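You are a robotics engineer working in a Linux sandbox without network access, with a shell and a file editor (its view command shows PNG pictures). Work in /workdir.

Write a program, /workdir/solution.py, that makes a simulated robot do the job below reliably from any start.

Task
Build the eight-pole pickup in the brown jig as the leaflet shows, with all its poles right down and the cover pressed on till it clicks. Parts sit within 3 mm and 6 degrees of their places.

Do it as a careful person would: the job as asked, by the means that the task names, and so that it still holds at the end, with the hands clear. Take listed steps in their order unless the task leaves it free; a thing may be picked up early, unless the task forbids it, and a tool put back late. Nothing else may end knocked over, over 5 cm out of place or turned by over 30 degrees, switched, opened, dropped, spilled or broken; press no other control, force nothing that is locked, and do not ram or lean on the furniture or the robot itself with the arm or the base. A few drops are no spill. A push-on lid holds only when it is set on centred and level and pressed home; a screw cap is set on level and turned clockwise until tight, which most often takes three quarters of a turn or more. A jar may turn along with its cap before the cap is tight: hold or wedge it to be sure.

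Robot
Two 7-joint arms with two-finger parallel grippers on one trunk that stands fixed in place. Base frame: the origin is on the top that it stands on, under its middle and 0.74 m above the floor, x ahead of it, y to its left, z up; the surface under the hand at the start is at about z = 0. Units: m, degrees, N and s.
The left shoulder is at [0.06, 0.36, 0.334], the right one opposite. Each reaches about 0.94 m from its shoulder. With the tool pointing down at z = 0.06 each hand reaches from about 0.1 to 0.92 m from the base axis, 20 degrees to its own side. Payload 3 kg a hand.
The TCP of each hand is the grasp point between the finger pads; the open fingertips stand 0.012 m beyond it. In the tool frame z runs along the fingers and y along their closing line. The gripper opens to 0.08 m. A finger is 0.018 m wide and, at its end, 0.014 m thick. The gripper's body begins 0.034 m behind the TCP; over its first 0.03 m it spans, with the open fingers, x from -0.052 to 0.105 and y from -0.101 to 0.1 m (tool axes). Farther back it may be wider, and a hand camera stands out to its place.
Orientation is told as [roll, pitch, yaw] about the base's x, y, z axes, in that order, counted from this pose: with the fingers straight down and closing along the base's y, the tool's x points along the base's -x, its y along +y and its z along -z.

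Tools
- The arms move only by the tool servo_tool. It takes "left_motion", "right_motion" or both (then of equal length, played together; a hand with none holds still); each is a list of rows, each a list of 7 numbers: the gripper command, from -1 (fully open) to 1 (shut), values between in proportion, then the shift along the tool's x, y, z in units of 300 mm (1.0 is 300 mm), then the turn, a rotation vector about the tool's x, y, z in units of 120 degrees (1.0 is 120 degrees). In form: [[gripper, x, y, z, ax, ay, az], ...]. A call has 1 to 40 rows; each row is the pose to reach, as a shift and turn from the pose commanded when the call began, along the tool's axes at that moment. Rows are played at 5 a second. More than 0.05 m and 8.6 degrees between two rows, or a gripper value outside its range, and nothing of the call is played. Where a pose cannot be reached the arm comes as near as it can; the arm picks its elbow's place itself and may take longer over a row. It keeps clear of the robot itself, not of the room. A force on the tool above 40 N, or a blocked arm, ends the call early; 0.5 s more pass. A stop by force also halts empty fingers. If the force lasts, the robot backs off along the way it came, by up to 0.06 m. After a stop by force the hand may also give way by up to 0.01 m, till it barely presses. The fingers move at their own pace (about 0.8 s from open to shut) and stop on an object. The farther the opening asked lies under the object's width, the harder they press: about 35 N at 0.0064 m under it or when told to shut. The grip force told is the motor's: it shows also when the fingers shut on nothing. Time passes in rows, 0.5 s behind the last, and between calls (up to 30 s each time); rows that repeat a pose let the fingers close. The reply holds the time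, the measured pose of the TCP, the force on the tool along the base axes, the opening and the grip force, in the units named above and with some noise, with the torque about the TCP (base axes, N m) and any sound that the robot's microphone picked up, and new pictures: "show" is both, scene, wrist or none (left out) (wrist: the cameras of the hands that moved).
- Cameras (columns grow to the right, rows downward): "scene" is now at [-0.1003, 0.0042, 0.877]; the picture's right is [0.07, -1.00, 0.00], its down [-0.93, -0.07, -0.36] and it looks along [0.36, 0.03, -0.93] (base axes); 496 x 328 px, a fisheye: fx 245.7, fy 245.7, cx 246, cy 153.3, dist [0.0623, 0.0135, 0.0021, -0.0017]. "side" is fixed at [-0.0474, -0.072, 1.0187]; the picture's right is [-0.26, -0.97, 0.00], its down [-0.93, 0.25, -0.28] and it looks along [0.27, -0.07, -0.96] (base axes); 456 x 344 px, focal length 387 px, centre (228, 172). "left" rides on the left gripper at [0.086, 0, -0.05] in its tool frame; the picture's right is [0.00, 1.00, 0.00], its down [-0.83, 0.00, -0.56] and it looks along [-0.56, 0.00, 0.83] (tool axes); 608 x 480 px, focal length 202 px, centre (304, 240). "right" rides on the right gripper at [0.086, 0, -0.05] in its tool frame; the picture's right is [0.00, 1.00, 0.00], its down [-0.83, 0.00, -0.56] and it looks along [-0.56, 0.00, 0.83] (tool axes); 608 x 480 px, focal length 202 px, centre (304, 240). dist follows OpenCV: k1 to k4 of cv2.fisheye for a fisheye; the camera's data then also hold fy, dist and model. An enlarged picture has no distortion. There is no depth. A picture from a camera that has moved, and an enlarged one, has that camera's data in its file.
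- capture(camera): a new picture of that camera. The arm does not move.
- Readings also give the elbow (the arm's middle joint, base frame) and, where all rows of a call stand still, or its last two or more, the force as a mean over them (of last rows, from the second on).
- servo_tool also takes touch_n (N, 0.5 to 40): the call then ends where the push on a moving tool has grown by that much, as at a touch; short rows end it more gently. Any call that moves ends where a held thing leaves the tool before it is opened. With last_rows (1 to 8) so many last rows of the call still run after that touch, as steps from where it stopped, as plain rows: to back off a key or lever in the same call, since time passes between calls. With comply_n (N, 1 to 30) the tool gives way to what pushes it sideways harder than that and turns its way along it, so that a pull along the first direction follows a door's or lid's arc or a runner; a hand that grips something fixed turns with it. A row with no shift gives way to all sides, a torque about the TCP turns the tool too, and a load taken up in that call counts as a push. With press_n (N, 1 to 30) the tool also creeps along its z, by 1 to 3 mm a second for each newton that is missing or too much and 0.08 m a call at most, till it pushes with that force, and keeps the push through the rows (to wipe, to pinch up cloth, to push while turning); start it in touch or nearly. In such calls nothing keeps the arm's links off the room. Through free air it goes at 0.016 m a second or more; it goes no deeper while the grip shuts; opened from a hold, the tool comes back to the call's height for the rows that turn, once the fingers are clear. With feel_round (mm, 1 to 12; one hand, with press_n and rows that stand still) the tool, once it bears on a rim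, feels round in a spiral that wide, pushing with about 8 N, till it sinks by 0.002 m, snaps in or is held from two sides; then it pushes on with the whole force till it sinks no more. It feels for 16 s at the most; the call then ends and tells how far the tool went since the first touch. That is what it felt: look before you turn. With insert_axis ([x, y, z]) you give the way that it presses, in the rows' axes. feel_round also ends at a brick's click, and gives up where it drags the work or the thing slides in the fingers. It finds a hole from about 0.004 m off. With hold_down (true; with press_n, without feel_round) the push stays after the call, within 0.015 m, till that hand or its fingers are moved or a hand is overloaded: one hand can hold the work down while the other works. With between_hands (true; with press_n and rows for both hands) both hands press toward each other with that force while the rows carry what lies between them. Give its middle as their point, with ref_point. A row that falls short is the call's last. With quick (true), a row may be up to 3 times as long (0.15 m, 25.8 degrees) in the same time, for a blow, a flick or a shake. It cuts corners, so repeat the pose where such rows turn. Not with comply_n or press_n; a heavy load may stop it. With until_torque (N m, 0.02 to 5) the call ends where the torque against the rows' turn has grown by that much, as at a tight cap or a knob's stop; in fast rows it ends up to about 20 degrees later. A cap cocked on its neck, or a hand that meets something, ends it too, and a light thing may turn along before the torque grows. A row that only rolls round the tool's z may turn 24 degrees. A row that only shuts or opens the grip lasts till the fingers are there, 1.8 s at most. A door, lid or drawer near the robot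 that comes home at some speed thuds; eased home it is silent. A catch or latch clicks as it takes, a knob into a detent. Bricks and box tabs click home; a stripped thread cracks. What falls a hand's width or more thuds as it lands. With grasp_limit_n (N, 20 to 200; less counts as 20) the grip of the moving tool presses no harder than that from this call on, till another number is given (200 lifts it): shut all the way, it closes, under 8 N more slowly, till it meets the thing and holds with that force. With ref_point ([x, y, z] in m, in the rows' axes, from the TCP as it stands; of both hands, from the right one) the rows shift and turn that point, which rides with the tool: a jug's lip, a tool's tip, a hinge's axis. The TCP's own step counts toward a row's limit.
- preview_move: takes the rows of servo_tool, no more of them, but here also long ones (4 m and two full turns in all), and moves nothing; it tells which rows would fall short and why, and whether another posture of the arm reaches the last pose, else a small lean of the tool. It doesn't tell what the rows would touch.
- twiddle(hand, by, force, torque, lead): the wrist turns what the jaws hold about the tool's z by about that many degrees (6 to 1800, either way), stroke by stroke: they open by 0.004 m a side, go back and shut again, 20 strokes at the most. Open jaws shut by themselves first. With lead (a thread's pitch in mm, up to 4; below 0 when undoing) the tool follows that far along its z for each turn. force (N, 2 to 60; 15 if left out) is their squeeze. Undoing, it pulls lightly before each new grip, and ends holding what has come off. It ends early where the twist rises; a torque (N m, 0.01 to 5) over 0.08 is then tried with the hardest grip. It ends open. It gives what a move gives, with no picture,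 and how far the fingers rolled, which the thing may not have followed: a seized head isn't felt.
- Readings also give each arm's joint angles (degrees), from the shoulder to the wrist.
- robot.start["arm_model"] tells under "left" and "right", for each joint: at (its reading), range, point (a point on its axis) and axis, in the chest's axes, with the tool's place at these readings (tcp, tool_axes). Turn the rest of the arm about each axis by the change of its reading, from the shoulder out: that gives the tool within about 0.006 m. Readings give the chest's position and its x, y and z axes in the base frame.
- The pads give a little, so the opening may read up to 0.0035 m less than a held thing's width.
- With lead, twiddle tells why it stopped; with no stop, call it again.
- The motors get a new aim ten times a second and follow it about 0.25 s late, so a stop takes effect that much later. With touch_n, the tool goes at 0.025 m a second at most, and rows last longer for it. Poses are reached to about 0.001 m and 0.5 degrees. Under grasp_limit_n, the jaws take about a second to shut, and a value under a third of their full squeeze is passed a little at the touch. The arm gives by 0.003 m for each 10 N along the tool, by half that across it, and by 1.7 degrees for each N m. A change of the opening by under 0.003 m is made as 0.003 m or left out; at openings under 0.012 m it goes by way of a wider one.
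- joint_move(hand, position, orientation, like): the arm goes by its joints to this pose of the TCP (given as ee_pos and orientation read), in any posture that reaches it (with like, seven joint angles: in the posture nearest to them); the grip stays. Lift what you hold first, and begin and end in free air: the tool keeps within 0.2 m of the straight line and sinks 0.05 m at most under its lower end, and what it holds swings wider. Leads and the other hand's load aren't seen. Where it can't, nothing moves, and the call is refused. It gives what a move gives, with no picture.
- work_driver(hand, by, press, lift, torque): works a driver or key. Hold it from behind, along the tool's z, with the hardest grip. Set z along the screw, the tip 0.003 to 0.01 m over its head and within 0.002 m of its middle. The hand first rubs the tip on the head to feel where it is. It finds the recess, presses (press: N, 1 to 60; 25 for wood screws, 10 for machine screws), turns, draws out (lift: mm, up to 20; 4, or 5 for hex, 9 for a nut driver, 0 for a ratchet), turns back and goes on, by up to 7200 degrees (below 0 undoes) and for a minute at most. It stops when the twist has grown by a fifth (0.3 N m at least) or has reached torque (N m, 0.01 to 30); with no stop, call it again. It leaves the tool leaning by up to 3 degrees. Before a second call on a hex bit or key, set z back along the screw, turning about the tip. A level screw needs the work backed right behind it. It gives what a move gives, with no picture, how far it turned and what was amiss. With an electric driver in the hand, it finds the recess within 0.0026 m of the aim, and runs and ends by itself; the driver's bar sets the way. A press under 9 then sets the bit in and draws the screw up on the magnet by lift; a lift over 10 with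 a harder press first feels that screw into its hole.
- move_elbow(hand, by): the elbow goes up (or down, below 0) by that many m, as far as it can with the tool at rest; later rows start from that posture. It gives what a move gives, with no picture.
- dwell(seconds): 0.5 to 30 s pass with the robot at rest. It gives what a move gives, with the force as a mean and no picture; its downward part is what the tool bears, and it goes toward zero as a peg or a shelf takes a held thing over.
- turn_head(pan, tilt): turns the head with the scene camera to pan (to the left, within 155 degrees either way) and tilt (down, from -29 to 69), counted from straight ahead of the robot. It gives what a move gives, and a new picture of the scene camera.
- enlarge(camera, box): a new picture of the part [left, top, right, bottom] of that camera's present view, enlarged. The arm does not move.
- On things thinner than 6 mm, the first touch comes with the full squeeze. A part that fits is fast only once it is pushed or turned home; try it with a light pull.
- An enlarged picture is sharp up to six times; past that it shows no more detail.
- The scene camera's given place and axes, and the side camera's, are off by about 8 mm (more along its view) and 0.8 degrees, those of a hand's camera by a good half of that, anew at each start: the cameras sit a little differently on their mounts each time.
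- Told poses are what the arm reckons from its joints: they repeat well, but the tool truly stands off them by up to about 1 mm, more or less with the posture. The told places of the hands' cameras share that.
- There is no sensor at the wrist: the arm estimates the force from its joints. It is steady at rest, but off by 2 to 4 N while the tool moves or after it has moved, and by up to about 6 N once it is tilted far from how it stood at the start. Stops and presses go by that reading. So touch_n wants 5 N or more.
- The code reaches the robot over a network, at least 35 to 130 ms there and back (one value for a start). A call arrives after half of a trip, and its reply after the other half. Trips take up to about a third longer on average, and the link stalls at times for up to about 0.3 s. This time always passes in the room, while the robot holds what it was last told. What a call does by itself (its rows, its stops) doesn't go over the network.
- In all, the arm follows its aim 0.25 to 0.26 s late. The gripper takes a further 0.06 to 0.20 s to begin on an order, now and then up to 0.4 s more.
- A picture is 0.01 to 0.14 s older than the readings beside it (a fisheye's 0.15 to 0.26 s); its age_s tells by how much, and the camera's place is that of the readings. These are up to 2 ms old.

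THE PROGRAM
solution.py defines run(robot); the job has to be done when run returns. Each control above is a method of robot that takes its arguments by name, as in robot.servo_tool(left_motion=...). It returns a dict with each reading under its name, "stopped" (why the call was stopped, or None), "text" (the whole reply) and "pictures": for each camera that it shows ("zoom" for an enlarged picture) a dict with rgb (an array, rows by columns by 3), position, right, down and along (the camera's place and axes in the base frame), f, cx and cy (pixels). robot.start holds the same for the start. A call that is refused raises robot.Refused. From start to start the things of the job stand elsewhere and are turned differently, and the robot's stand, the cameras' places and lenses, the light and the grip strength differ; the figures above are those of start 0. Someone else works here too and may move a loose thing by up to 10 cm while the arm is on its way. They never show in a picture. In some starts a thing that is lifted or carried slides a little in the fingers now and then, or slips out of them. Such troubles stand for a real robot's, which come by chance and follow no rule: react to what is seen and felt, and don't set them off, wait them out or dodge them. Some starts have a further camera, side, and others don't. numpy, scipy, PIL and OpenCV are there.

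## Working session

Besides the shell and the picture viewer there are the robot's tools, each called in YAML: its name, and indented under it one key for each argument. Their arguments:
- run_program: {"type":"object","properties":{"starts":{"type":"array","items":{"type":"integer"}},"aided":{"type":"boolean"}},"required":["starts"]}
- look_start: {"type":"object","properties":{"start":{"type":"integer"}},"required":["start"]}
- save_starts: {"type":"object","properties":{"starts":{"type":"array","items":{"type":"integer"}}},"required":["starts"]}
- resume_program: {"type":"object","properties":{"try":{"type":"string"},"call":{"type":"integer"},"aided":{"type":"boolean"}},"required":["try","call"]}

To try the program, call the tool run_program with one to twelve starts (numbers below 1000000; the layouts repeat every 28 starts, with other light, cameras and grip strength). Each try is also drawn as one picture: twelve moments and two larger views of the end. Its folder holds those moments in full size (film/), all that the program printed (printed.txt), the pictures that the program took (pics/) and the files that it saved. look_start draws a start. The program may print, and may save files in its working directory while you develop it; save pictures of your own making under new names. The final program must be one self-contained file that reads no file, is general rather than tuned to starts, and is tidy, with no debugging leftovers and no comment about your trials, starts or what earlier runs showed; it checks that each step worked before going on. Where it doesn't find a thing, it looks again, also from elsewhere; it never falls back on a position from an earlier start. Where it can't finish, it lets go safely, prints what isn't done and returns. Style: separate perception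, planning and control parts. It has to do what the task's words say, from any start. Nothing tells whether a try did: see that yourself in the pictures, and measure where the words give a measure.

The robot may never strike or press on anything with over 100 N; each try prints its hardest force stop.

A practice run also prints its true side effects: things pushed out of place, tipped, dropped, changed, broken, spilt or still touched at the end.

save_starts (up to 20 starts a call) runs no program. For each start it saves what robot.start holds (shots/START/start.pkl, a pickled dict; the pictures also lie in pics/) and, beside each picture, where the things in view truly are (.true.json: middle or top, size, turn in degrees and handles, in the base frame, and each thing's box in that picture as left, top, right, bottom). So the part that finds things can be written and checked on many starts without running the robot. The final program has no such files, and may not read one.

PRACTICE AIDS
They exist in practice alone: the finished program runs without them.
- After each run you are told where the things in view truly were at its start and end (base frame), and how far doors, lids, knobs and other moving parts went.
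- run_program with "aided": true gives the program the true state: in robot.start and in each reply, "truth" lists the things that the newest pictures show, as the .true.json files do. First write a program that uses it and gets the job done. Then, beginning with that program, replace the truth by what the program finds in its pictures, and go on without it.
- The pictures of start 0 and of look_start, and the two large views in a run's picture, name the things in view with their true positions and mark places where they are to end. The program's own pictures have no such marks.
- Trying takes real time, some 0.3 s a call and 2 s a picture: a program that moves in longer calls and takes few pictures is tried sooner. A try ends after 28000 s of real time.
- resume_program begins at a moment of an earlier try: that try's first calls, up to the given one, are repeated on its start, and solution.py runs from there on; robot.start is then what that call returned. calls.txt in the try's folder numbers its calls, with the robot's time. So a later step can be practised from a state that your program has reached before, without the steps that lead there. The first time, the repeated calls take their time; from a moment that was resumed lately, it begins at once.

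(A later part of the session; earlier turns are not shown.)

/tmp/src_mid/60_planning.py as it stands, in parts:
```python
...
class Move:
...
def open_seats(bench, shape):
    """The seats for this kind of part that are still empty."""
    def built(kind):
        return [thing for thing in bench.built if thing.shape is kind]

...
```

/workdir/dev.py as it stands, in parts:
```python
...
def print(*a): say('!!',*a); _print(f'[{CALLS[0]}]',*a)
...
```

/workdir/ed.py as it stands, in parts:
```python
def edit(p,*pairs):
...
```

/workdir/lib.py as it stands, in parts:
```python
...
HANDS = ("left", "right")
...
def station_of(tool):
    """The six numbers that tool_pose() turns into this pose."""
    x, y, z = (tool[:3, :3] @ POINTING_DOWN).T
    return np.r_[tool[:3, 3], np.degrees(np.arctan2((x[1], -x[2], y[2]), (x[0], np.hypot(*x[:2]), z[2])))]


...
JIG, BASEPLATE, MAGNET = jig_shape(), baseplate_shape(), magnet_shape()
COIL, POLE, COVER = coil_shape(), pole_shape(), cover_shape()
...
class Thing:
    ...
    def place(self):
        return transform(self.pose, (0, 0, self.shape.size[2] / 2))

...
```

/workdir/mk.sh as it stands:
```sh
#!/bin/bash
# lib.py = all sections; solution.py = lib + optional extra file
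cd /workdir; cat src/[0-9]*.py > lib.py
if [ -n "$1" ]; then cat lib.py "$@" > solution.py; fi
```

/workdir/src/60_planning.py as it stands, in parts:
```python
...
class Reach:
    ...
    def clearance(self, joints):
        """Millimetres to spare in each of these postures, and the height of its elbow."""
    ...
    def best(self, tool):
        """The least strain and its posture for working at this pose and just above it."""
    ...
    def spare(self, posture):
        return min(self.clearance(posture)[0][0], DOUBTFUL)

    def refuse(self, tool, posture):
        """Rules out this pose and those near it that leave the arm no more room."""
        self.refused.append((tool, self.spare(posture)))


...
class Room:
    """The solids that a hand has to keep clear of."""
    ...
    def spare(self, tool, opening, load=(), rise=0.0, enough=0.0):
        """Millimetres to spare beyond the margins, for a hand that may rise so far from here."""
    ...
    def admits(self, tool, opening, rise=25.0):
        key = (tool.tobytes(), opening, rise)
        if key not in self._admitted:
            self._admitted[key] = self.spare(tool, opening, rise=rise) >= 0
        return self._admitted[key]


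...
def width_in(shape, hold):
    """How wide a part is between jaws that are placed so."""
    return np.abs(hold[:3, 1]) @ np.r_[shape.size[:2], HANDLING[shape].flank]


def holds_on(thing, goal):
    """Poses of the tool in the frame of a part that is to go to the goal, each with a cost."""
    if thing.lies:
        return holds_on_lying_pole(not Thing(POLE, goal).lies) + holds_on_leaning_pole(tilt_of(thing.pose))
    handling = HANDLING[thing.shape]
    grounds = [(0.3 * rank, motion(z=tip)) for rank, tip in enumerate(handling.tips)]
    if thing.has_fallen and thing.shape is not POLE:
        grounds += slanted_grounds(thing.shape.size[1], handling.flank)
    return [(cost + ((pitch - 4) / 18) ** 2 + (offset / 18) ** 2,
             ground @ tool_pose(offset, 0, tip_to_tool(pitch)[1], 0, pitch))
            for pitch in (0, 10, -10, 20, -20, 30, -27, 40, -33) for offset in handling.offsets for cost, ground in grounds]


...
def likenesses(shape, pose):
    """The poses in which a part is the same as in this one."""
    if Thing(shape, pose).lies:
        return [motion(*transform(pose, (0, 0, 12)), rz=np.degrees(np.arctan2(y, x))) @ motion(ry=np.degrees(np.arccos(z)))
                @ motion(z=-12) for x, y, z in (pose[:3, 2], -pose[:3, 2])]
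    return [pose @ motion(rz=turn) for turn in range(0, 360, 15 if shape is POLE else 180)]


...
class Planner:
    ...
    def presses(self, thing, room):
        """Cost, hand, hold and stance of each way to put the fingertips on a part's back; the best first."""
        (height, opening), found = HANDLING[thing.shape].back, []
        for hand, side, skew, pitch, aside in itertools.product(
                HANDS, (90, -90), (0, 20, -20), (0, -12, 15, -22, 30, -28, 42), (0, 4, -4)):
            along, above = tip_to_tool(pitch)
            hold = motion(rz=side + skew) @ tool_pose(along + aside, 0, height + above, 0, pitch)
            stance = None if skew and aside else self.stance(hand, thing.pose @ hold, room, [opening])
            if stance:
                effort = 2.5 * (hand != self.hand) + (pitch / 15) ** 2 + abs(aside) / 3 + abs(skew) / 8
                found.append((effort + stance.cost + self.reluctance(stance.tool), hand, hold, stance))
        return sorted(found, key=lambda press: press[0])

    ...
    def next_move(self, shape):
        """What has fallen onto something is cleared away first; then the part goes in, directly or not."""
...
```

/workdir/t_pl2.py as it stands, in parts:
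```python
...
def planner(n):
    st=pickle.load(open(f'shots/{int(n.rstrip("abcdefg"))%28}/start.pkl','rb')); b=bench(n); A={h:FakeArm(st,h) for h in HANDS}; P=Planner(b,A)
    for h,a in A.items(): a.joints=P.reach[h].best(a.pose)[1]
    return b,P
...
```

```bash
cd /workdir && cat src/80_task.py
```

```text
# =============================================================================
# The task
# =============================================================================

LOOKOUTS = {"right": ((380, -560, HIGH_UP, 0, 26), (300, -380, HIGH_UP, 0, 18)),
            "left": ((370, -220, HIGH_UP, 0, 26), (250, -40, HIGH_UP, 0, 12))}
LOOKOUT_SHIFTS = ((0, 0, 0, 0, 0), (-40, 55, 0, 0, 0), (-30, -30, 0, 0, 0))
NARROW_SURVEY = [(x, y, 0) for x in (35, 495) for y in (-700, 60)], (3, 2)
BROAD_SURVEY = [(x, y, 0) for x in (-70, 530) for y in (-780, 140)], (4, 3)
COVER_TWISTS = (0.0, 1.1, -1.1, 2.2, -2.2)
MOST_SETBACKS, MOST_MOVES = 30, 200


class Job:
    """Puts the parts in one by one, in the leaflet's order."""

    def __init__(self, robot):
        self.robot, self.bench = robot, Bench()
        self.arms = {hand: Arm(robot, hand) for hand in HANDS}
        self.planner = Planner(self.bench, self.arms)
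        self.pilot = Pilot(self.arms, self.planner.reach, self.bench)
        self.grip, self.surveys, self.misfit = None, 0, False

    def build(self):
        """Works till all is done or nothing more helps."""
        must_look, setbacks, moves = True, 0, 0
        while self.bench.left_to_do() and setbacks < MOST_SETBACKS and moves < MOST_MOVES:
            shape, moves = self.bench.left_to_do()[0], moves + 1
            try:
                if must_look or not any(thing.shape is shape for thing in self.bench.loose):
                    self.survey()
                must_look = False
                self.advance(shape)
            except (Setback, self.robot.Refused) as setback:
                print(f"Setback: {setback}.")
                must_look, setbacks = must_look or type(setback) is not Setback, setbacks + 1

    def survey(self):
        """Looks over the bench with both hands; when it is repeated, more broadly and from other places."""
        shift, extent = LOOKOUT_SHIFTS[self.surveys % len(LOOKOUT_SHIFTS)], BROAD_SURVEY if self.surveys else NARROW_SURVEY
        close, wide, self.surveys = [], [], self.surveys + 1
        for hand, stations in LOOKOUTS.items():
            arm = self.pilot.engage(hand)
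            self.pilot.rise(arm)
            for station in stations:
                if self.pilot.hop(arm, tool_pose(*np.add(station, shift))) and (arm.calibrated or arm.calibrate()):
                    wide.append(arm.overview())
                    close.append(arm.mosaic(*extent))
        if not close or not self.bench.read_survey(close, wide):
            raise Lost("the jig does not show")

    def advance(self, shape):
        """Makes one move towards getting a part of this kind into its seat."""
        for seat, thing in itertools.product(self.bench.open_seats(shape), self.bench.loose):
            if seat.holds(thing) and not self.misfit:
                self.bench.loose.remove(thing)
                return self.confirm(seat, nearest_likeness(shape, seat.pose, thing.pose))
        move = self.planner.next_move(shape)
        if move is None:
            self.planner.forget_refusals()
            self.bench.doubted, self.misfit = [], False
            raise Lost(f"no {shape.name} is found where it can be taken")
        arm = self.pilot.engage(move.hand)
        self.planner.hand = move.hand
        if all(self.pilot.can_reach(arm, stance.tool, stance.posture) for stance in (move.start, move.end)):
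            self.approach(arm, move)
            return self.drag(arm, move) if move.drags else self.transfer(arm, move)
        return None

    def transfer(self, arm, move):
        """Takes a part and sets it into its seat, or down elsewhere."""
        try:
            self.take(arm, move)
            self.carry(arm, move)
            if not move.seat:
                return self.set_down(arm, move)
            pose = self.insert(arm, move)
        except (Setback, self.robot.Refused):
            self.empty_hand(arm, move)
            raise
        return self.confirm(move.seat, pose, arm)

    # ------------------------------------------------------------------------- looking closely

    def look_at(self, arm, thing, shift=4.0, turn=3.0, focus=None, view=None, hidden_by=()):
        """Finds a thing again near its last place; False if it is in view and not there."""
        view = view or arm.look_at(bounds_of(thing, shift + 3))
        screens = [*self.bench.screens(thing), *hidden_by]
        looks = Thing(self.bench.looks_of(thing), thing.pose)
        if share_seen(looks, view, screens) < 0.15:
            return True
        fit = sighting(looks, view, screens, shift, turn, focus)
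        if fit.support > 0.3:
            self.bench.move(thing, fit.pose)
        return fit.support > 0.3

    def look_at_seat(self, arm, seat, part):
        """Finds the jig and then what the part goes onto; gives the close view of both."""
        mouth = seat.pose[:3, 3] + HANDLING[seat.shape].mouth * UP
        if not self.look_at(arm, self.bench.jig, focus=mouth, hidden_by=[part.hull]):
            raise Lost("the jig is not where it was")
        view = arm.look_at(np.vstack([bounds_of(part), bounds_of(Thing(seat.shape, seat.pose), 10.0)]))
        mouth = seat.pose[:3, 3] + HANDLING[seat.shape].mouth * UP
        if seat.mate is not self.bench.jig:
            self.look_at(arm, seat.mate, 2.0, 1.5, mouth, view, [part.hull])
        return view

    # ------------------------------------------------------------------------- taking and setting down

    def approach(self, arm, move):
        """Hovers over the part and fits the grasp to what shows from there."""
        thing, start = move.thing, move.start
        self.planner.tried.append(start.tool)
        arm.asked_opening = start.opening
        self.pilot.travel(arm, start.tool, start.posture)
        thing.pose = planned = start.tool @ inverse(move.hold)
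        for other in [thing, *self.bench.near_hand(start.tool, start.opening, thing)]:
            if not self.look_at(arm, other, 7.0 if other.has_fallen else 4.0):
                self.bench.doubted.append(other)
                raise Lost(f"the {other.shape.name} is not where it was")
        start.tool = nearest_likeness(thing.shape, thing.pose, planned) @ move.hold
        if (gap_between(planned @ move.hold, start.tool)[1] > 12
                or Room(self.bench, [thing]).spare(start.tool, start.opening, rise=25.0) < -0.6):
            raise Setback(f"the {thing.shape.name} has to be taken in another way")

    def take(self, arm, move):
        thing, tool = move.thing, move.start.tool
        arm.align(hovering(tool, thing.hull.high[2] + 4), 0.7)
        blocked, width = arm.lower(tool, 8.0) > 1.5, width_in(thing.shape, move.hold)
        if not blocked:
            arm.set_opening(0.0, rest=5)
        if blocked or not min(thing.shape.size[1], width) - 3.5 < arm.opening < width + 1.5:
            self.bench.doubted.append(thing)
            raise Lost(f"the fingers do not get hold of the {thing.shape.name}")
        self.bench.loose.remove(thing)
        centred = arm.pose @ inverse(move.hold)
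        thing.pose = raised(centred, (tool @ inverse(move.hold))[2, 3] - centred[2, 3])
        self.grip, self.misfit = Grip(thing, arm.pose, arm.opening), False
        for each in self.arms.values():
            each.heard_click = False
        if move.seat:
            self.grip.measure(arm.pose, arm.look_at(bounds_of(thing)), self.bench.screens(thing))

    def check_grip(self, arm):
        if arm.opening < self.grip.width - 3:
            raise Lost(f"the {self.grip.thing.shape.name} has slipped")

    def carry(self, arm, move):
        self.pilot.lift(arm, self.grip.load)
        self.check_grip(arm)
        self.pilot.travel(arm, move.end.tool, move.end.posture, self.grip.load)
        self.check_grip(arm)
        self.grip.thing.pose = arm.pose @ self.grip.pose

    def set_down(self, arm, move):
        """Lowers the part till it touches the bench, lets go and checks how it has come to rest."""
        thing = self.grip.thing
        arm.lower(raised(move.end.tool, 4.0))
        self.check_grip(arm)
        arm.lower(raised(move.end.tool, -5.0), stride=1.5)
        self.let_go(arm, max(move.end.opening, arm.opening + 5))
        thing.pose = move.goal
        self.bench.loose.append(thing)
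        if not self.look_at(arm, thing, 9.0, 6.0):
            raise Lost(f"the {thing.shape.name} has not stayed where it was set down")

    def let_go(self, arm, opening):
        released = [Thing(self.grip.thing.shape, arm.pose @ self.grip.pose)] if self.grip else []
        self.grip = None
        arm.set_opening(opening, rest=4)
        self.pilot.lift(arm, over=released)

    def empty_hand(self, arm, move):
        """After a setback: a part that is still held is set down on the open bench."""
        for place in itertools.islice(self.planner.places_for(move, self.grip), 4) if self.grip else ():
            arm.set_opening(0.0, rest=4)
            self.grip.width = arm.opening
            if arm.opening < 4:
                break
            try:
                self.carry(arm, place)
                return self.set_down(arm, place)
            except Setback:
                if not self.grip:
                    raise
        self.release(arm, move.start.opening)

    def release(self, arm, opening):
        """Lets go of whatever is still held as low as it can, and backs off upwards."""
        if self.grip and arm.opening > 4:
            arm.lower(raised(arm.aim, -lowest_point(arm.aim, self.grip.load)))
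            opening = max(opening, arm.opening + 5)
        self.let_go(arm, opening)
        arm.follow([raised(arm.aim, 25)])

    def drag(self, arm, move):
        """Draws a part along the bench under the fingertips."""
        thing, goal = move.thing, move.goal
        arm.lower(raised(move.start.tool, -3.0))
        arm.press(8.0, [raised(move.end.tool, arm.aim[2, 3] - move.end.tool[2, 3])])
        self.pilot.lift(arm)
        distance, angle = gap_between(thing.pose, goal)
        start = thing.pose
        for share in (0.8, 0.25):
            thing.pose = blend(start, goal, share)
            if self.look_at(arm, thing, 5 + 0.3 * distance, 5 + 0.3 * angle):
                return
        raise Lost(f"the {thing.shape.name} has not followed the fingers")

    # ------------------------------------------------------------------------- building

    def insert(self, arm, move):
        """Sets the held part into its seat and lets go; gives the pose that it should have."""
        seat, grip, handling = move.seat, self.grip, HANDLING[move.seat.shape]
        thing, turn = grip.thing, motion(rz=yaw_of(inverse(seat.pose) @ move.goal))
        for twist in COVER_TWISTS if thing.shape is COVER else (0, 0, 0):
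            view = self.look_at_seat(arm, seat, thing)
            if not grip.follow_slide(arm.pose, view, self.bench.screens(thing)):
                raise Setback(f"the {thing.shape.name} does not show in the fingers")
            tool = seat.pose @ turn @ motion(rz=twist) @ inverse(grip.pose)
            lift, opening = lowest_release(Room(self.bench), thing.shape, tool)
            if lift is None:
                raise Setback(f"the {thing.shape.name} is held so that it cannot be set in")
            arm.align(raised(tool, handling.mouth + 2.5), 0.3, thing.shape.size[0] / 2)
            entered = self.enter(arm, thing.shape, tool, lift)
            self.check_grip(arm)
            if entered and thing.shape is COVER:
                self.press_home(arm)
            if self.has_clicked() if thing.shape is COVER else entered:
                break
            self.pilot.lift(arm, grip.load)
            self.check_grip(arm)
            thing.pose = arm.pose @ grip.pose
        else:
            raise Setback(f"the {thing.shape.name} does not go in")
        self.let_go(arm, opening)
        return seat.pose @ turn

    def confirm(self, seat, pose, arm=None):
        """Counts a part as built once it is seen right down, or the cover once it has clicked; else works it in."""
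        thing, turn = Thing(seat.shape, pose, mate=seat.mate), inverse(seat.pose) @ pose
        self.misfit = True
        arm = arm or self.hover_over(seat)[0]
        for attempt in range(4):
            thing.pose = seat.pose @ turn
            if self.has_clicked() if thing.shape is COVER else self.sits(arm, seat, thing):
                self.misfit = False
                return self.bench.built.append(thing)
            if attempt < 3:
                arm = self.settle(seat, yaw_of(inverse(seat.pose @ turn) @ thing.pose), 2.0 + attempt)
        raise Lost(f"the {thing.shape.name} does not sit right")

    def hover_over(self, seat):
        """Goes to where the fingertips can be put on the part in this seat; gives the arm and that stance."""
        presses = self.planner.presses(Thing(seat.shape, seat.pose), Room(self.bench))
        if not presses:
            raise Lost(f"the {seat.shape.name} cannot be reached in its seat")
        _, self.planner.hand, _, stance = presses[0]
        arm = self.pilot.engage(self.planner.hand)
        arm.asked_opening = seat.shape.size[1] + 15
        self.pilot.travel(arm, stance.tool, stance.posture, over=[Thing(seat.shape, raised(seat.pose, 10))])
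        return arm, stance

    def settle(self, seat, skew, radius):
        """Presses on a part that lies high, turns it straight and works it round in a small circle."""
        arm, stance = self.hover_over(seat)
        arm.set_opening(stance.opening, rest=4)
        arm.lower(raised(stance.tool, -2.0))
        straight = seat.pose @ motion(rz=-skew) @ inverse(seat.pose) @ arm.aim
        circle = [shifted(straight, (*point, 0)) for point in radius * ring(1.0, pieces=12)]
        arm.press(6.0, [straight, straight, *circle, circle[0], straight])
        if seat.shape is COVER:
            self.press_home(arm)
        self.pilot.lift(arm, over=[Thing(seat.shape, raised(seat.pose, 4))])
        arm.set_opening(seat.shape.size[1] + 15, rest=4)
        return arm

    def enter(self, arm, shape, tool, lift):
        """Lowers the part into its seat, feeling round for it if it comes down on the rim."""
        low_enough = lift + min(2.8 if shape is COVER else 1.5, (HANDLING[shape].mouth - lift) / 2 + 0.4)
        arm.lower(raised(tool, lift if shape is POLE else lift - 4))
        if arm.pose[2, 3] - tool[2, 3] > low_enough:
            arm.press(10.0, feel_round=3)
        return arm.pose[2, 3] - tool[2, 3] <= low_enough

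    def press_home(self, arm):
        """Presses harder and harder until the click is heard."""
        for force in (16.0, 24.0, 30.0):
            arm.press_straight(force)
            if self.has_clicked():
                return
        arm.follow([raised(arm.aim, -2.0)], stride=1, rest=3)

    def has_clicked(self):
        return any(arm.heard_click for arm in self.arms.values())

    def sits(self, arm, seat, thing):
        turn = inverse(seat.pose) @ thing.pose
        view = self.look_at_seat(arm, seat, thing)
        thing.pose = seat.pose @ turn
        thing.pose, right_down = seated_pose(thing, view, self.bench.screens(thing))
        return right_down

    def finish(self):
        """Takes the hands clear and tells what is left undone."""
        left = self.bench.left_to_do()
        print("Not put in: " + ", ".join(shape.name for shape in left) if left else "The pickup is built.")
        if self.grip:
            self.release(self.arms[self.planner.hand], 0.0)
        for arm in self.arms.values():
            with contextlib.suppress(Setback, self.robot.Refused):
                self.pilot.rise(arm)


def run(robot):
    job = Job(robot)
    try:
        job.build()
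    finally:
        job.finish()
```

```bash
cd /workdir && cat t_pl2.py && cat t_cap.py && cat q4.py && cat ed.py && cat dev.py
```

```text
import pickle,sys,time
from lib import *
np.set_printoptions(suppress=True,precision=0,linewidth=200)
SH={s.name:s for s,_ in PARTS}
def bench(n):
    d=pickle.load(open(f'benches/{n}.pkl','rb')); b=Bench()
    b.jig=Thing(JIG,d['jig']); b.loose=[Thing(SH[n],p) for n,p in d['loose']]; b.built=[Thing(SH[n],p) for n,p in d['built']]
    for t in b.built:
        if t.shape is POLE: t.mate=min((c for c in b.built if c.shape is COIL),key=lambda c:abs(transform(inverse(c.pose),t.place)[1]))
        else: t.mate=b.jig if t.shape is BASEPLATE else b.built[0]
    b.fixtures=[Thing([s for s in (RACK,*BOXES) if (s.size==z).all()][0],p) for z,p in d['fixtures']]
    b.leaflets=[Thing(LEAFLET,p) for p in d['leaflets']]; b.guitar=[Solid(c) for c in d['guitar']]
    return b
class FakeArm:
    def __init__(s,st,h): s.linkage=Linkage(st,h); s.pose=tool_pose(300,-100 if h=='left' else -500,330); s.joints=s.linkage.postures(s.pose)[0]
def planner(n):
    st=pickle.load(open(f'shots/{int(n.rstrip("abcdefg"))%28}/start.pkl','rb')); b=bench(n); A={h:FakeArm(st,h) for h in HANDS}; P=Planner(b,A)
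    for h,a in A.items(): a.joints=P.reach[h].best(a.pose)[1]
    return b,P
def show(m):
    if not m: return 'NONE'
    s,e=station_of(m.start.tool),station_of(m.end.tool)
    return f"{m.hand[0].upper()}{m.cost:.0f} w{width_in(m.thing.shape,m.hold):.0f}+{m.start.opening-width_in(m.thing.shape,m.hold):.0f} p{s[4]:.0f}r{s[5]:.0f}>p{e[4]:.0f}{'L' if Thing(m.thing.shape,m.goal).lies else ''}"
if __name__=='__main__':
  for n in sys.argv[1:]:
    b,P=planner(n); out=[]
    for th in [t for t in b.loose if t.has_fallen and (t.shape is not POLE or n[-1]!='b')]:
        keep=b.loose; b.loose=[t for t in keep if t is th or not t.has_fallen]; t0=time.time(); m=P.set_aside(th); b.loose=keep
        out.append(f"{th.shape.name[:3]}{th.place.round().astype(int).tolist()}t{tilt_of(th.pose):.0f} {show(m)} {time.time()-t0:.0f}s")
    print(n,' | '.join(out),flush=True)
from t_pl2 import *
b,P=planner('105a'); b.loose=[]; b.fixtures=[]; b.built=[]; b.jig.pose=motion(900,900); room=Room(b)
def best(p,pitches):
    R=[]
    for pitch in pitches:
        for yaw in range(0,360,15):
            t=tool_pose(*p,15+tip_to_tool(pitch)[1],yaw,pitch)
            if not room.admits(t,16.5): continue
            for h in HANDS:
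                s,q=P.reach[h].best(t)
                if q is not None: R.append((round(min(P.reach[h].clearance(q)[0][0],20)),-round(s,1),h[0],pitch,yaw))
    return max(R) if R else None
for bearing in (100,80,62,45,20,0,-20,-45,-70):
    for r in (112,125,140):
        p=np.array([60,-360])+r*np.array([np.cos(np.radians(bearing)),np.sin(np.radians(bearing))])
        print(bearing,r,p.round(),best(p,(0,10,-10,20,-20,30,-27,40,-33)),'|',best(p,(48,56)),best(p,(-38,)))
from t_pl2 import *
for a in sys.argv[1:]:
    n,xy=a.split('='); xy=[*map(float,xy.split(','))]
    b,P=planner(n); th=min(b.loose,key=lambda t:np.linalg.norm(t.place[:2]-xy))
    room=Room(b,[th]); print(n,th.shape.name,motion_of(inverse(flattened(th.pose))@th.pose),th.pose[:3,3],yaw_of(th.pose))
    goal=motion(200,-200)@(LYING_POLE if th.shape is POLE else np.eye(4)); R=[]
    for c,h in holds_on(th,goal):
        for p in likenesses(th.shape,th.pose):
            t=p@h; sp=room.spare(t,width_in(th.shape,h)+4.5,rise=25.,enough=3); st=min(P.reach[k].best(t)[0] for k in HANDS)
            R.append((round(sp,1),round(st,1),round(c,1),station_of(t).round().tolist()))
    print(len(R),'reachable best room',*sorted([r for r in R if r[1]<18],reverse=True)[:3],'roomy',*sorted([r for r in R if r[0]>=0],key=lambda r:r[1]+r[2])[:3],sep='\n  ')
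    t0=time.time(); print('set_aside',show(P.set_aside(th)),round(time.time()-t0))
def edit(p,*pairs):
    s=open('/workdir/src/'+p).read()
    for a,b in zip(pairs[::2],pairs[1::2]):
        if isinstance(a,tuple):
            i=s.index(a[0]); j=s.index(a[1],i) if a[1] else len(s); s=s[:i]+b+s[j:]
        else:
            assert s.count(a)==1,(s.count(a),a); s=s.replace(a,b)
    open('/workdir/src/'+p,'w').write(s)


# ---- development logging
import pickle, time, traceback, sys
np.set_printoptions(suppress=True,precision=2,linewidth=220)
LOG=[]; TXT=[]; CALLS=[0]
def say(*a): TXT.append(f'[{CALLS[0]}] '+' '.join(map(str,a)))
def desc(T): return f"({T[0,3]:.2f},{T[1,3]:.2f},{T[2,3]:.2f}) yaw {yaw_of(T):.2f} tilt {motion_of(inverse(flattened(T))@T)[3:5]}"
def wrap(obj,name,after):
    f=getattr(obj,name)
    def g(*a,**k):
        r=f(*a,**k); after(r,*a,**k); return r
    setattr(obj,name,g)
def _follow(r,a,path,stride=40,opening=None,rest=1,**o):
    e=a.pose[:3,3]-path[-1][:3,3]; o.pop('insert_axis',0)
    ex={k:v for k,v in a.reply.items() if k not in ('stopped','text','clock','pictures','chest position','chest axes','head pan, tilt','truth') and not k.startswith(('left_','right_')) and 'joints allow' not in k and 'stopped' not in k}
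    say(f"   {a.hand[0]} follow t={a.reply['clock']:.0f} {station_of(a.pose).round(1)} err {e} F {a.force.round(1)} w {a.opening:.1f} {o or ''} {'' if r else 'NO'} {(a.reply['stopped'] or '')[:110]} {ex or ''}")
wrap(Arm,'follow',_follow)
wrap(Arm,'raise_elbow',lambda r,a: say('   elbow',a.joints.round()))
wrap(Arm,'jump',lambda r,a,like,g=None: say(f"   {a.hand[0]} jump t={a.reply['clock']:.0f} {station_of(a.pose).round()} {r} q {a.joints.round()} dq {np.abs(a.joints-like).max():.0f} w {a.opening:.1f} {(a.reply['stopped'] or '')[:110]}"))
wrap(Arm,'shortfall',lambda r,a,p: r and say('   SHORT',len(p),station_of(p[-1]).round(),r[:200]))
wrap(Arm,'calibrate',lambda r,a: say('cal',a.hand,r,motion_of(a.mount@inverse(CAMERA_MOUNT))))
wrap(Pilot,'travel',lambda r,p,a,g,post,*x,**k: say('   arrived q',a.joints.round(),'planned',post.round(),'clear',p.reach[a.hand].clearance(a.joints)[0].round()))
wrap(Planner,'next_move',lambda m,p,s: say('MOVE',s.name,m and (m.hand,m.thing.shape.name,'drag' if m.drags else 'seat' if m.seat else 'relay',round(float(m.cost),1),str(station_of(m.start.tool).round()),m.start.opening,str(station_of(m.end.tool).round()))))
def _survey(r,b,close,wide):
    say('SURVEY',r,r and desc(b.jig.pose),[(t.shape.name,*t.place.round().tolist(),round(t.support,2)) for t in b.loose+b.fixtures+b.leaflets])
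    LOG.append(dict(tag='survey',call=CALLS[0],close=[pack(v) for v in close],wide=[pack(v) for v in wide],jig=r and b.jig.pose,built=[(t.shape.name,t.pose) for t in b.built],loose=[(t.shape.name,t.pose) for t in b.loose]))
wrap(Bench,'read_survey',_survey)
def pack(v): return dict(png=cv2.imencode('.jpg',v.rgb,[1,97])[1],f=v.focal,c=v.centre,pose=v.pose,opening=v.opening,screens=[s.corners for s in v.screens])
_locate=locate
def locate(shape,guess,views,span,leeway=None,screens=()):
    f=_locate(shape,guess,views,span,leeway,screens); who=sys._getframe(1).f_code.co_name
    if who in ('sighting','fit','seated_fit'):
        say(f'  {who} {shape.name} sup {f.support:.2f} n {f.count} moved {motion_of(inverse(guess)@f.pose)} f {views[0].focal:.0f}')
        LOG.append(dict(tag=who,call=CALLS[0],shape=shape.name,obj=None if shape in (JIG,BASEPLATE,MAGNET,COIL,POLE,COVER,RACK,*BOXES) else (shape.points,shape.tangents),guess=guess,views=[pack(v) for v in views],span=span,leeway=leeway,screens=[s.corners for s in screens],fit=f.pose,support=f.support))
    return f
wrap(Job,'sits',lambda r,j,a,s,t: say('SITS',t.shape.name,r,'rel',motion_of(inverse(s.pose)@t.pose)[:3]))
wrap(Job,'enter',lambda r,j,a,s,tool,lift: say('ENTER',s.name,r,'lift',lift,'off',a.pose[:3,3]-tool[:3,3]))
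_print=print
def print(*a): say('!!',*a); _print(f'[{CALLS[0]}]',*a)
_run=run
MOST_SETBACKS=8
def run(robot):
    t0=time.time()
    for n in ('servo_tool','joint_move','capture','enlarge','preview_move','dwell','move_elbow'):
        wrap(robot,n,lambda r,*a,**k: (CALLS.__setitem__(0,CALLS[0]+1), r.get('heard') and say('HEARD',r['heard'])))
    try: _run(robot)
    except Exception: print(traceback.format_exc()[-900:])
    finally:
        _print('real',round(time.time()-t0),'calls',CALLS[0]); open('trace.txt','w').write('\n'.join(TXT)+'\n'); pickle.dump(LOG,open('log.pkl','wb'))
```

```bash
cd /workdir && ls runs runs/029* | head -80; ls benches
```

```text
runs:
003_start0
004_start0
005_start0
006_start2
007_start0
007_start4
008_start0
009_start0
010_start0
010_start12
010_start2
010_start3
011_start0
011_start1
011_start10
011_start11
011_start2
011_start3
011_start4
011_start5
011_start6
011_start7
011_start8
011_start9
012_start0
012_start4
013_start0
013_start1
013_start4
013_start6
014_start0
015_start0
016_start0
017_start0
018_start13
018_start14
018_start15
018_start16
018_start17
018_start18
018_start19
018_start20
019_start0
019_start1
020_start14
020_start19
020_start2
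020_start21
020_start22
020_start23
020_start24
020_start25
020_start26
020_start3
021_start28
021_start29
021_start34
021_start35
021_start36
021_start37
021_start38
021_start39
021_start44
021_start46
022_start14
022_start21
022_start22
022_start23
022_start25
023_start22
024_start13
024_start17
024_start19
024_start20
024_start24
024_start26
025_start27
025_start30
025_start31
101a.pkl
105a.pkl
14r.pkl
21r.pkl
22r.pkl
23r.pkl
25r.pkl
28a.pkl
28b.pkl
29a.pkl
29b.pkl
34a.pkl
34b.pkl
35a.pkl
35b.pkl
36a.pkl
36b.pkl
37a.pkl
37b.pkl
38a.pkl
38b.pkl
39a.pkl
39b.pkl
44a.pkl
44b.pkl
46a.pkl
46b.pkl
62a.pkl
64a.pkl
65a.pkl
```

```bash
cd /workdir && cat > t_n.py <<'EOF'
from t_pl2 import *
for n,sh,xy in (('105a','pole',(117,-250)),('101a','magnet',(193,-381))):
    b,P=planner(n); th=min(b.loose,key=lambda t:np.linalg.norm(t.place[:2]-xy))
    print(n,th.shape.name,th.place.round(),[t.shape.name for t in b.built],[t.shape.name[:3] for t in b.loose])
    room=Room(b,[th]); R=[]
    for c,h in holds_on(th,th.pose):
        for p in likenesses(th.shape,th.pose):
            t=p@h
            if not room.admits(t,width_in(th.shape,h)+4.5): continue
            for k in HANDS:
                s,q=P.reach[k].best(t)
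                if q is not None: R.append((round(s+c,1),k[0],round(P.reach[k].clearance(q)[0][0]),station_of(t).round().tolist()))
    print(len(R),*sorted(R)[:8],sep='\n  ')
    print('most clear',*sorted(R,key=lambda r:-r[2])[:4],sep='\n  ')
EOF
./mk.sh; ./py t_n.py
cat > e1.py <<'EOF'
from ed import edit
edit('60_planning.py',"""            for pitch in (0, 10, -10, 20, -20, 30, -27, 40, -33) for offset in handling.offsets for cost, ground in grounds]""",
"""            for pitch in (0, 10, -10, 20, -20, 30, -27, 40, -33, 48, 56)
            for offset in handling.offsets for cost, ground in grounds]""")
EOF
PYTHONPATH=/workdir python3 e1.py; ./mk.sh; ./py t_n.py
```

```text
105a pole [ 117. -250.   12.] ['baseplate', 'magnet', 'coil', 'coil', 'pole', 'pole', 'pole', 'pole', 'pole', 'pole', 'pole'] ['cov', 'pol']
12
  (np.float64(10.4), 'l', -3, [117.0, -250.0, 30.0, -120.0, -33.0, 0.0])
  (np.float64(10.7), 'l', -3, [117.0, -250.0, 33.0, -120.0, -33.0, 0.0])
  (np.float64(12.9), 'l', -6, [117.0, -250.0, 30.0, -105.0, -33.0, 0.0])
  (np.float64(13.2), 'l', -6, [117.0, -250.0, 33.0, -105.0, -33.0, 0.0])
  (np.float64(14.1), 'l', -9, [117.0, -250.0, 30.0, -120.0, -27.0, 0.0])
  (np.float64(14.3), 'l', -8, [117.0, -250.0, 30.0, -135.0, -33.0, 0.0])
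  (np.float64(14.4), 'l', -9, [117.0, -250.0, 33.0, -120.0, -27.0, 0.0])
  (np.float64(14.6), 'l', -8, [117.0, -250.0, 33.0, -135.0, -33.0, 0.0])
most clear
  (np.float64(10.4), 'l', -3, [117.0, -250.0, 30.0, -120.0, -33.0, 0.0])
  (np.float64(10.7), 'l', -3, [117.0, -250.0, 33.0, -120.0, -33.0, 0.0])
  (np.float64(12.9), 'l', -6, [117.0, -250.0, 30.0, -105.0, -33.0, 0.0])
  (np.float64(13.2), 'l', -6, [117.0, -250.0, 33.0, -105.0, -33.0, 0.0])
101a magnet [ 192. -381.    3.] [] ['cov', 'bas', 'coi', 'coi', 'mag', 'pol', 'pol', 'pol', 'pol', 'pol', 'pol', 'pol', 'pol']
2
  (np.float64(15.5), 'r', -1, [207.0, -398.0, 17.0, 131.0, -10.0, 0.0])
  (np.float64(18.7), 'r', -6, [203.0, -393.0, 17.0, 131.0, -10.0, 0.0])
most clear
  (np.float64(15.5), 'r', -1, [207.0, -398.0, 17.0, 131.0, -10.0, 0.0])
  (np.float64(18.7), 'r', -6, [203.0, -393.0, 17.0, 131.0, -10.0, 0.0])
105a pole [ 117. -250.   12.] ['baseplate', 'magnet', 'coil', 'coil', 'pole', 'pole', 'pole', 'pole', 'pole', 'pole', 'pole'] ['cov', 'pol']
38
  (np.float64(10.4), 'l', -3, [117.0, -250.0, 30.0, -120.0, -33.0, 0.0])
  (np.float64(10.7), 'l', -3, [117.0, -250.0, 33.0, -120.0, -33.0, 0.0])
  (np.float64(11.3), 'r', 4, [117.0, -250.0, 29.0, 60.0, 56.0, 0.0])
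  (np.float64(11.5), 'l', 4, [117.0, -250.0, 29.0, 60.0, 56.0, 0.0])
  (np.float64(11.6), 'r', 4, [117.0, -250.0, 33.0, 60.0, 56.0, 0.0])
  (np.float64(11.7), 'l', 4, [117.0, -250.0, 33.0, 60.0, 56.0, 0.0])
  (np.float64(12.9), 'l', -6, [117.0, -250.0, 30.0, -105.0, -33.0, 0.0])
  (np.float64(12.9), 'r', 1, [117.0, -250.0, 29.0, 75.0, 56.0, 0.0])
most clear
  (np.float64(11.5), 'l', 4, [117.0, -250.0, 29.0, 60.0, 56.0, 0.0])
  (np.float64(11.3), 'r', 4, [117.0, -250.0, 29.0, 60.0, 56.0, 0.0])
  (np.float64(11.7), 'l', 4, [117.0, -250.0, 33.0, 60.0, 56.0, 0.0])
  (np.float64(11.6), 'r', 4, [117.0, -250.0, 33.0, 60.0, 56.0, 0.0])
101a magnet [ 192. -381.    3.] [] ['cov', 'bas', 'coi', 'coi', 'mag', 'pol', 'pol', 'pol', 'pol', 'pol', 'pol', 'pol', 'pol']
2
  (np.float64(15.5), 'r', -1, [207.0, -398.0, 17.0, 131.0, -10.0, 0.0])
  (np.float64(18.7), 'r', -6, [203.0, -393.0, 17.0, 131.0, -10.0, 0.0])
most clear
  (np.float64(15.5), 'r', -1, [207.0, -398.0, 17.0, 131.0, -10.0, 0.0])
  (np.float64(18.7), 'r', -6, [203.0, -393.0, 17.0, 131.0, -10.0, 0.0])
```

```bash
cd /workdir && grep -n "MOVE\|!!\|SHORT" runs/029_start105/trace.txt | cut -c1-230 | tail -50; echo; grep -n "MOVE\|!!\|SHORT" runs/029_start101/trace.txt | cut -c1-230 | head -30
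```

```text
18:[46] MOVE baseplate ('left', 'baseplate', 'seat', 0.4, '[ 142. -127.   14.  -91.   -0.    0.]', np.float64(57.6), '[ 324. -295.   28.  -90.   -0.    0.]')
41:[66] MOVE magnet ('left', 'magnet', 'seat', 2.2, '[ 334. -423.   18.  122.   20.    0.]', np.float64(22.8), '[ 326. -287.   37.   90.   20.    0.]')
68:[88] MOVE coil ('left', 'coil', 'seat', 8.9, '[ 232. -355.   22.   59.   30.    0.]', np.float64(33.5), '[ 315. -267.   50.   90.   30.    0.]')
119:[134] MOVE coil ('left', 'coil', 'drag', 4.8, '[ 441. -206.   26.   11.  -22.    0.]', 36.0, '[ 429. -202.   26.  -39.  -22.    0.]')
129:[143] MOVE coil ('left', 'coil', 'drag', 0.0, '[ 437. -206.   24.  -13.    0.   -0.]', 36.0, '[ 406. -188.   24.  -38.    0.   -0.]')
139:[152] MOVE coil ('left', 'coil', 'seat', 2.9, '[ 400. -217.   20. -118.   10.   -0.]', np.float64(33.5), '[ 337. -323.   49.  -90.   10.    0.]')
167:[177] MOVE pole ('left', 'pole', 'seat', 0.5, '[ 346. -375.   28.  120.   10.    0.]', np.float64(20.5), '[ 315. -323.   56.  120.   10.    0.]')
192:[198] MOVE pole ('left', 'pole', 'seat', 1.3, '[ 279. -428.   28.  105.   10.    0.]', np.float64(20.5), '[ 314. -304.   56.  120.   10.   -0.]')
215:[218] MOVE pole ('left', 'pole', 'seat', 1.9, '[ 187. -263.   28. -150.  -10.    0.]', np.float64(20.5), '[ 314. -285.   56. -135.  -10.    0.]')
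241:[241] MOVE pole ('left', 'pole', 'seat', 3.0, '[ 276. -458.   29.   90.   20.    0.]', np.float64(20.5), '[ 314. -266.   57.  105.   20.   -0.]')
265:[262] MOVE pole ('right', 'pole', 'seat', 4.4, '[ 405. -509.   29.   45.   20.    0.]', np.float64(20.5), '[ 339. -267.   57.   30.   20.    0.]')
266:[263]    SHORT 7 [ 280. -100.  330.    0.   -0.    0.] row 5, 6, 7 (row 5: joint 2, 7 at its end (1 is at the shoulder); short by 0.016 m and 115.0 degrees; another posture of the arm reaches the last pose)
267:[264]    SHORT 11 [ 280. -100.  330.    0.   -0.    0.] row 7, 8, 9, 10, 11 (row 7: joint 2, 7 at its end (1 is at the shoulder); short by 0.014 m and 119.0 degrees; another posture of the arm reaches the last pose)
299:[292] MOVE pole ('right', 'pole', 'seat', 3.5, '[ 269. -497.   29.  -30.   20.    0.]', np.float64(20.5), '[ 338. -286.   57.    0.   20.    0.]')
323:[311] MOVE pole ('right', 'pole', 'seat', 7.1, '[ 186. -495.   33.  -45.   30.    0.]', np.float64(20.5), '[ 337. -306.   61.   15.   30.    0.]')
358:[343] MOVE pole ('left', 'pole', 'relay', 18.4, '[ 117. -250.   30. -105.  -33.    0.]', np.float64(20.5), '[ 240. -256.   30.  -90.  -31.   -0.]')
362:[348]    SHORT 1 [ 117. -250.   30. -105.  -33.    0.] row 3 (row 3: the arm would meet the robot's body; short by 0.006 m and 2.0 degrees; no clear posture reaches the last pose from here; it does with the tool turned by [3.0
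363:[348] MOVE pole ('left', 'pole', 'relay', 14.6, '[ 117. -250.   30. -120.  -27.    0.]', np.float64(20.5), '[ 240. -255.   30.  -90.  -27.   -0.]')
364:[349]    SHORT 1 [ 117. -250.   30. -120.  -27.    0.] row 4 (row 4: the arm would meet the robot's body; short by 0.015 m and 5.0 degrees; no clear posture reaches the last pose from here; it does with the tool turned by [-14
365:[349] MOVE pole ('left', 'pole', 'relay', 16.5, '[ 117. -250.   30.  -90.  -33.    0.]', np.float64(20.5), '[ 240. -256.   30.  -90.  -31.   -0.]')
366:[350]    SHORT 1 [ 117. -250.   30.  -90.  -33.    0.] row 3 (row 3: the arm would meet the robot's body; short by 0.012 m and 3.0 degrees; no clear posture reaches the last pose from here; it does with the tool turned by [0.0
367:[350] MOVE pole ('left', 'cover', 'relay', 0.2, '[ 236. -189.   16.    4.   -0.    0.]', np.float64(62.4), '[ 340. -155.   16.    0.   -0.    0.]')
383:[365] MOVE pole ('left', 'pole', 'relay', 11.0, '[ 117. -250.   30. -120.  -33.    0.]', np.float64(20.5), '[ 220. -256.   30.  -90.  -31.   -0.]')
392:[375]    SHORT 4 [ 117. -250.   82. -120.  -33.    0.] row 3, 4 (row 3: the arm would meet the robot's body; short by 0.01 m and 0.0 degrees; no clear posture reaches the last pose from here; it does with the tool turned by [-
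393:[376]    SHORT 9 [ 117. -250.   82. -120.  -33.    0.] row 8, 9 (row 8: the arm would meet the robot's body; short by 0.028 m and 0.0 degrees; no clear posture reaches the last pose from here; it does with the tool turned by [
394:[376] !! Setback: the left arm finds no way to [ 117. -250.   30.].
395:[376] MOVE pole ('left', 'pole', 'relay', 14.8, '[ 117. -250.   30. -135.  -33.    0.]', np.float64(20.5), '[ 260. -296.   30. -105.  -31.    0.]')
396:[377]    SHORT 1 [ 117. -250.   30. -135.  -33.    0.] row 2 (row 2: the arm would meet the robot's body; short by 0.012 m and 4.0 degrees; no clear posture reaches the last pose from here; it does with the tool turned by [-9.
397:[377] MOVE pole ('left', 'pole', 'relay', 17.1, '[ 117. -250.   30. -150.  -33.    0.]', np.float64(20.5), '[ 260. -296.   30. -105.  -31.    0.]')
398:[378]    SHORT 1 [ 117. -250.   30. -150.  -33.    0.] row 2 (row 2: the arm would meet the robot's body; short by 0.019 m and 8.0 degrees; no clear posture reaches the last pose from here)
399:[378] MOVE pole None
400:[378] !! Setback: no pole is found where it can be taken.
411:[434] MOVE pole ('left', 'pole', 'relay', 12.6, '[ 117. -250.   30. -120.  -33.    0.]', np.float64(20.5), '[ 220. -256.   30.  -90.  -31.   -0.]')
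434:[457] MOVE pole ('left', 'pole', 'seat', 0.3, '[ 221. -256.   27. -120.   -0.    0.]', np.float64(20.5), '[ 337. -324.   55. -105.    0.   -0.]')
463:[481] MOVE cover ('left', 'cover', 'seat', 0.5, '[ 339. -156.   16.   -0.   -0.    0.]', np.float64(62.4), '[ 326. -295.   38.  -90.    0.    0.]')
488:[502] !! The pickup is built.

18:[46] MOVE baseplate ('left', 'baseplate', 'seat', 0.4, '[ 237. -213.   13. -126.   -0.    0.]', np.float64(57.6), '[ 325. -195.   28.  -90.   -0.    0.]')
46:[71] MOVE magnet ('left', 'magnet', 'drag', 18.0, '[ 196. -377.   21.   41.   42.    0.]', 22.0, '[ 232. -377.   21.   41.   42.    0.]')
47:[73]    SHORT 1 [ 196. -377.   73.   41.   42.    0.] row 4 (row 4: the arm would meet the robot's body; short by 0.005 m and 3.0 degrees; no clear posture reaches the last pose from here; it does with the tool turned by [8.0, 
48:[73] MOVE magnet ('left', 'pole', 'relay', 0.4, '[ 302. -369.   28.  135.   10.    0.]', np.float64(20.5), '[ 380. -355.   28.  135.   10.   -0.]')
64:[88] MOVE magnet ('left', 'magnet', 'drag', 15.4, '[ 190. -382.   21. -159.  -28.    0.]', 22.0, '[ 226. -382.   21. -159.  -28.    0.]')
73:[98] MOVE magnet ('left', 'magnet', 'seat', 3.9, '[ 237. -391.   15.  131.   -0.   -0.]', np.float64(22.8), '[ 325. -179.   35.  -90.   -0.    0.]')
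112:[132] MOVE coil ('left', 'coil', 'seat', 0.3, '[ 125. -156.   19.  -71.   -0.    0.]', np.float64(33.5), '[ 313. -196.   48.  -90.    0.   -0.]')
136:[153] MOVE coil ('left', 'coil', 'drag', 6.8, '[ 439. -144.   27.  166.   30.    0.]', 36.0, '[ 446. -132.   27.  141.   30.    0.]')
146:[162] MOVE coil ('left', 'coil', 'seat', 1.6, '[ 437. -138.   21. -143.   20.   -0.]', np.float64(33.5), '[ 337. -206.   50.  -90.   20.   -0.]')
172:[185] MOVE pole ('left', 'pole', 'seat', 0.3, '[ 371. -214.   27.  -15.   -0.    0.]', np.float64(20.5), '[ 314. -167.   55.  -15.    0.   -0.]')
196:[204] MOVE pole ('left', 'pole', 'seat', 0.2, '[ 380. -141.   27.  -30.   -0.    0.]', np.float64(20.5), '[ 313. -186.   55.  -31.    0.   -0.]')
221:[224] MOVE pole ('left', 'pole', 'seat', 0.2, '[ 371. -250.   27.  -15.   -0.    0.]', np.float64(20.5), '[ 313. -205.   55.  -16.    0.    0.]')
246:[244] MOVE pole ('left', 'pole', 'seat', 0.2, '[ 311. -301.   27.  -30.   -0.    0.]', np.float64(20.5), '[ 313. -225.   55.  -30.    0.   -0.]')
269:[262] MOVE pole ('left', 'pole', 'seat', 0.3, '[ 364. -296.   27.  -30.   -0.    0.]', np.float64(20.5), '[ 337. -168.   55.  -30.    0.    0.]')
294:[282] MOVE pole ('left', 'pole', 'seat', 0.2, '[236. -99.  27. -45.  -0.   0.]', np.float64(20.5), '[ 337. -187.   55.  -45.    0.    0.]')
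320:[303] MOVE pole ('left', 'pole', 'seat', 0.2, '[ 256. -291.   27. -120.   -0.    0.]', np.float64(20.5), '[ 337. -206.   55. -105.    0.   -0.]')
344:[322] MOVE pole ('left', 'pole', 'seat', 0.5, '[ 381. -355.   28.  135.   10.   -0.]', np.float64(20.5), '[ 337. -224.   56.  135.   10.    0.]')
373:[346] MOVE cover ('left', 'cover', 'seat', 0.5, '[ 294.  -34.   16. -180.   -0.    0.]', np.float64(62.4), '[ 326. -196.   38.  -90.    0.   -0.]')
399:[368] !! The pickup is built.
```

```bash
cd /workdir && cat > t_n2.py <<'EOF'
from t_pl2 import *
def full(m): return m and (m.hand,m.thing.shape.name,'drag' if m.drags else 'seat' if m.seat else 'relay',round(float(m.cost),1),station_of(m.start.tool).round().tolist(),station_of(m.end.tool).round().tolist())
b,P=planner('105a')
for k in range(4):
    t0=time.time(); m=P.next_move(POLE); print(full(m),round(time.time()-t0,1), m and P.reach[m.hand].spare(m.start.posture))
    if m: P.reach[m.hand].refuse(m.start.tool,m.start.posture)
b,P=planner('101a')
bp=[t for t in b.loose if t.shape is BASEPLATE][0]; b.loose.remove(bp); s=b.open_seats(BASEPLATE)[0]; b.built.append(Thing(BASEPLATE,s.pose,mate=b.jig))
for k in range(4):
    t0=time.time(); m=P.next_move(MAGNET); print(full(m),round(time.time()-t0,1), m and P.reach[m.hand].spare(m.start.posture))
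    if m: P.reach[m.hand].refuse(m.start.tool,m.start.posture)
EOF
./py t_n2.py; sed -i 's/(0, -12, 15, -22, 30, -28, 42), (0, 4, -4)/(0, -12, 15, -22, 30, -28, 42, 52), (0, 4, -4)/' src/60_planning.py; ./mk.sh; ./py t_n2.py
```

```text
('left', 'pole', 'relay', 11.3, [117.0, -250.0, 30.0, -120.0, -33.0, 0.0], [220.0, -256.0, 30.0, -90.0, -31.0, -0.0]) 5.3 -2.702095978351281
('left', 'pole', 'relay', 12.7, [117.0, -250.0, 29.0, 60.0, 56.0, 0.0], [215.0, -232.0, 30.0, -30.0, 45.0, -0.0]) 6.3 4.3855292050833725
('left', 'pole', 'relay', 13.6, [117.0, -250.0, 30.0, -105.0, -33.0, 0.0], [220.0, -256.0, 30.0, -90.0, -31.0, -0.0]) 3.0 -6.190624393093799
('left', 'pole', 'relay', 14.9, [117.0, -250.0, 29.0, 45.0, 56.0, 0.0], [214.0, -255.0, 30.0, 0.0, 45.0, 0.0]) 3.7 -0.7156867033091601
('left', 'magnet', 'drag', 18.0, [196.0, -377.0, 21.0, 41.0, 42.0, 0.0], [232.0, -377.0, 21.0, 41.0, 42.0, 0.0]) 1.4 -5.757770231769214
('left', 'pole', 'relay', 0.4, [302.0, -369.0, 27.0, 15.0, -0.0, 0.0], [340.0, -355.0, 27.0, 15.0, -0.0, 0.0]) 13.1 25.0
('left', 'pole', 'relay', 0.4, [302.0, -369.0, 27.0, -0.0, -0.0, 0.0], [340.0, -355.0, 27.0, 0.0, -0.0, 0.0]) 6.2 25.0
('left', 'pole', 'relay', 0.4, [302.0, -369.0, 27.0, -30.0, -0.0, 0.0], [340.0, -355.0, 27.0, -30.0, -0.0, 0.0]) 6.2 25.0
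('left', 'pole', 'relay', 11.3, [117.0, -250.0, 30.0, -120.0, -33.0, 0.0], [220.0, -256.0, 30.0, -90.0, -31.0, -0.0]) 6.5 -2.702095978351281
('left', 'pole', 'relay', 12.7, [117.0, -250.0, 29.0, 60.0, 56.0, 0.0], [215.0, -232.0, 30.0, -30.0, 45.0, -0.0]) 7.5 4.3855292050833725
('left', 'pole', 'relay', 13.6, [117.0, -250.0, 30.0, -105.0, -33.0, 0.0], [220.0, -256.0, 30.0, -90.0, -31.0, -0.0]) 5.1 -6.190624393093799
('left', 'pole', 'relay', 14.9, [117.0, -250.0, 29.0, 45.0, 56.0, 0.0], [214.0, -255.0, 30.0, 0.0, 45.0, 0.0]) 7.0 -0.7156867033091601
('left', 'magnet', 'drag', 18.0, [196.0, -377.0, 21.0, 41.0, 42.0, 0.0], [232.0, -377.0, 21.0, 41.0, 42.0, 0.0]) 1.3 -5.757770231769214
('left', 'pole', 'relay', 0.4, [302.0, -369.0, 27.0, 15.0, -0.0, 0.0], [340.0, -355.0, 27.0, 15.0, -0.0, 0.0]) 10.9 25.0
('left', 'pole', 'relay', 0.4, [302.0, -369.0, 27.0, -0.0, -0.0, 0.0], [340.0, -355.0, 27.0, 0.0, -0.0, 0.0]) 6.2 25.0
('left', 'pole', 'relay', 0.4, [302.0, -369.0, 27.0, -30.0, -0.0, 0.0], [340.0, -355.0, 27.0, -30.0, -0.0, 0.0]) 8.2 25.0
```

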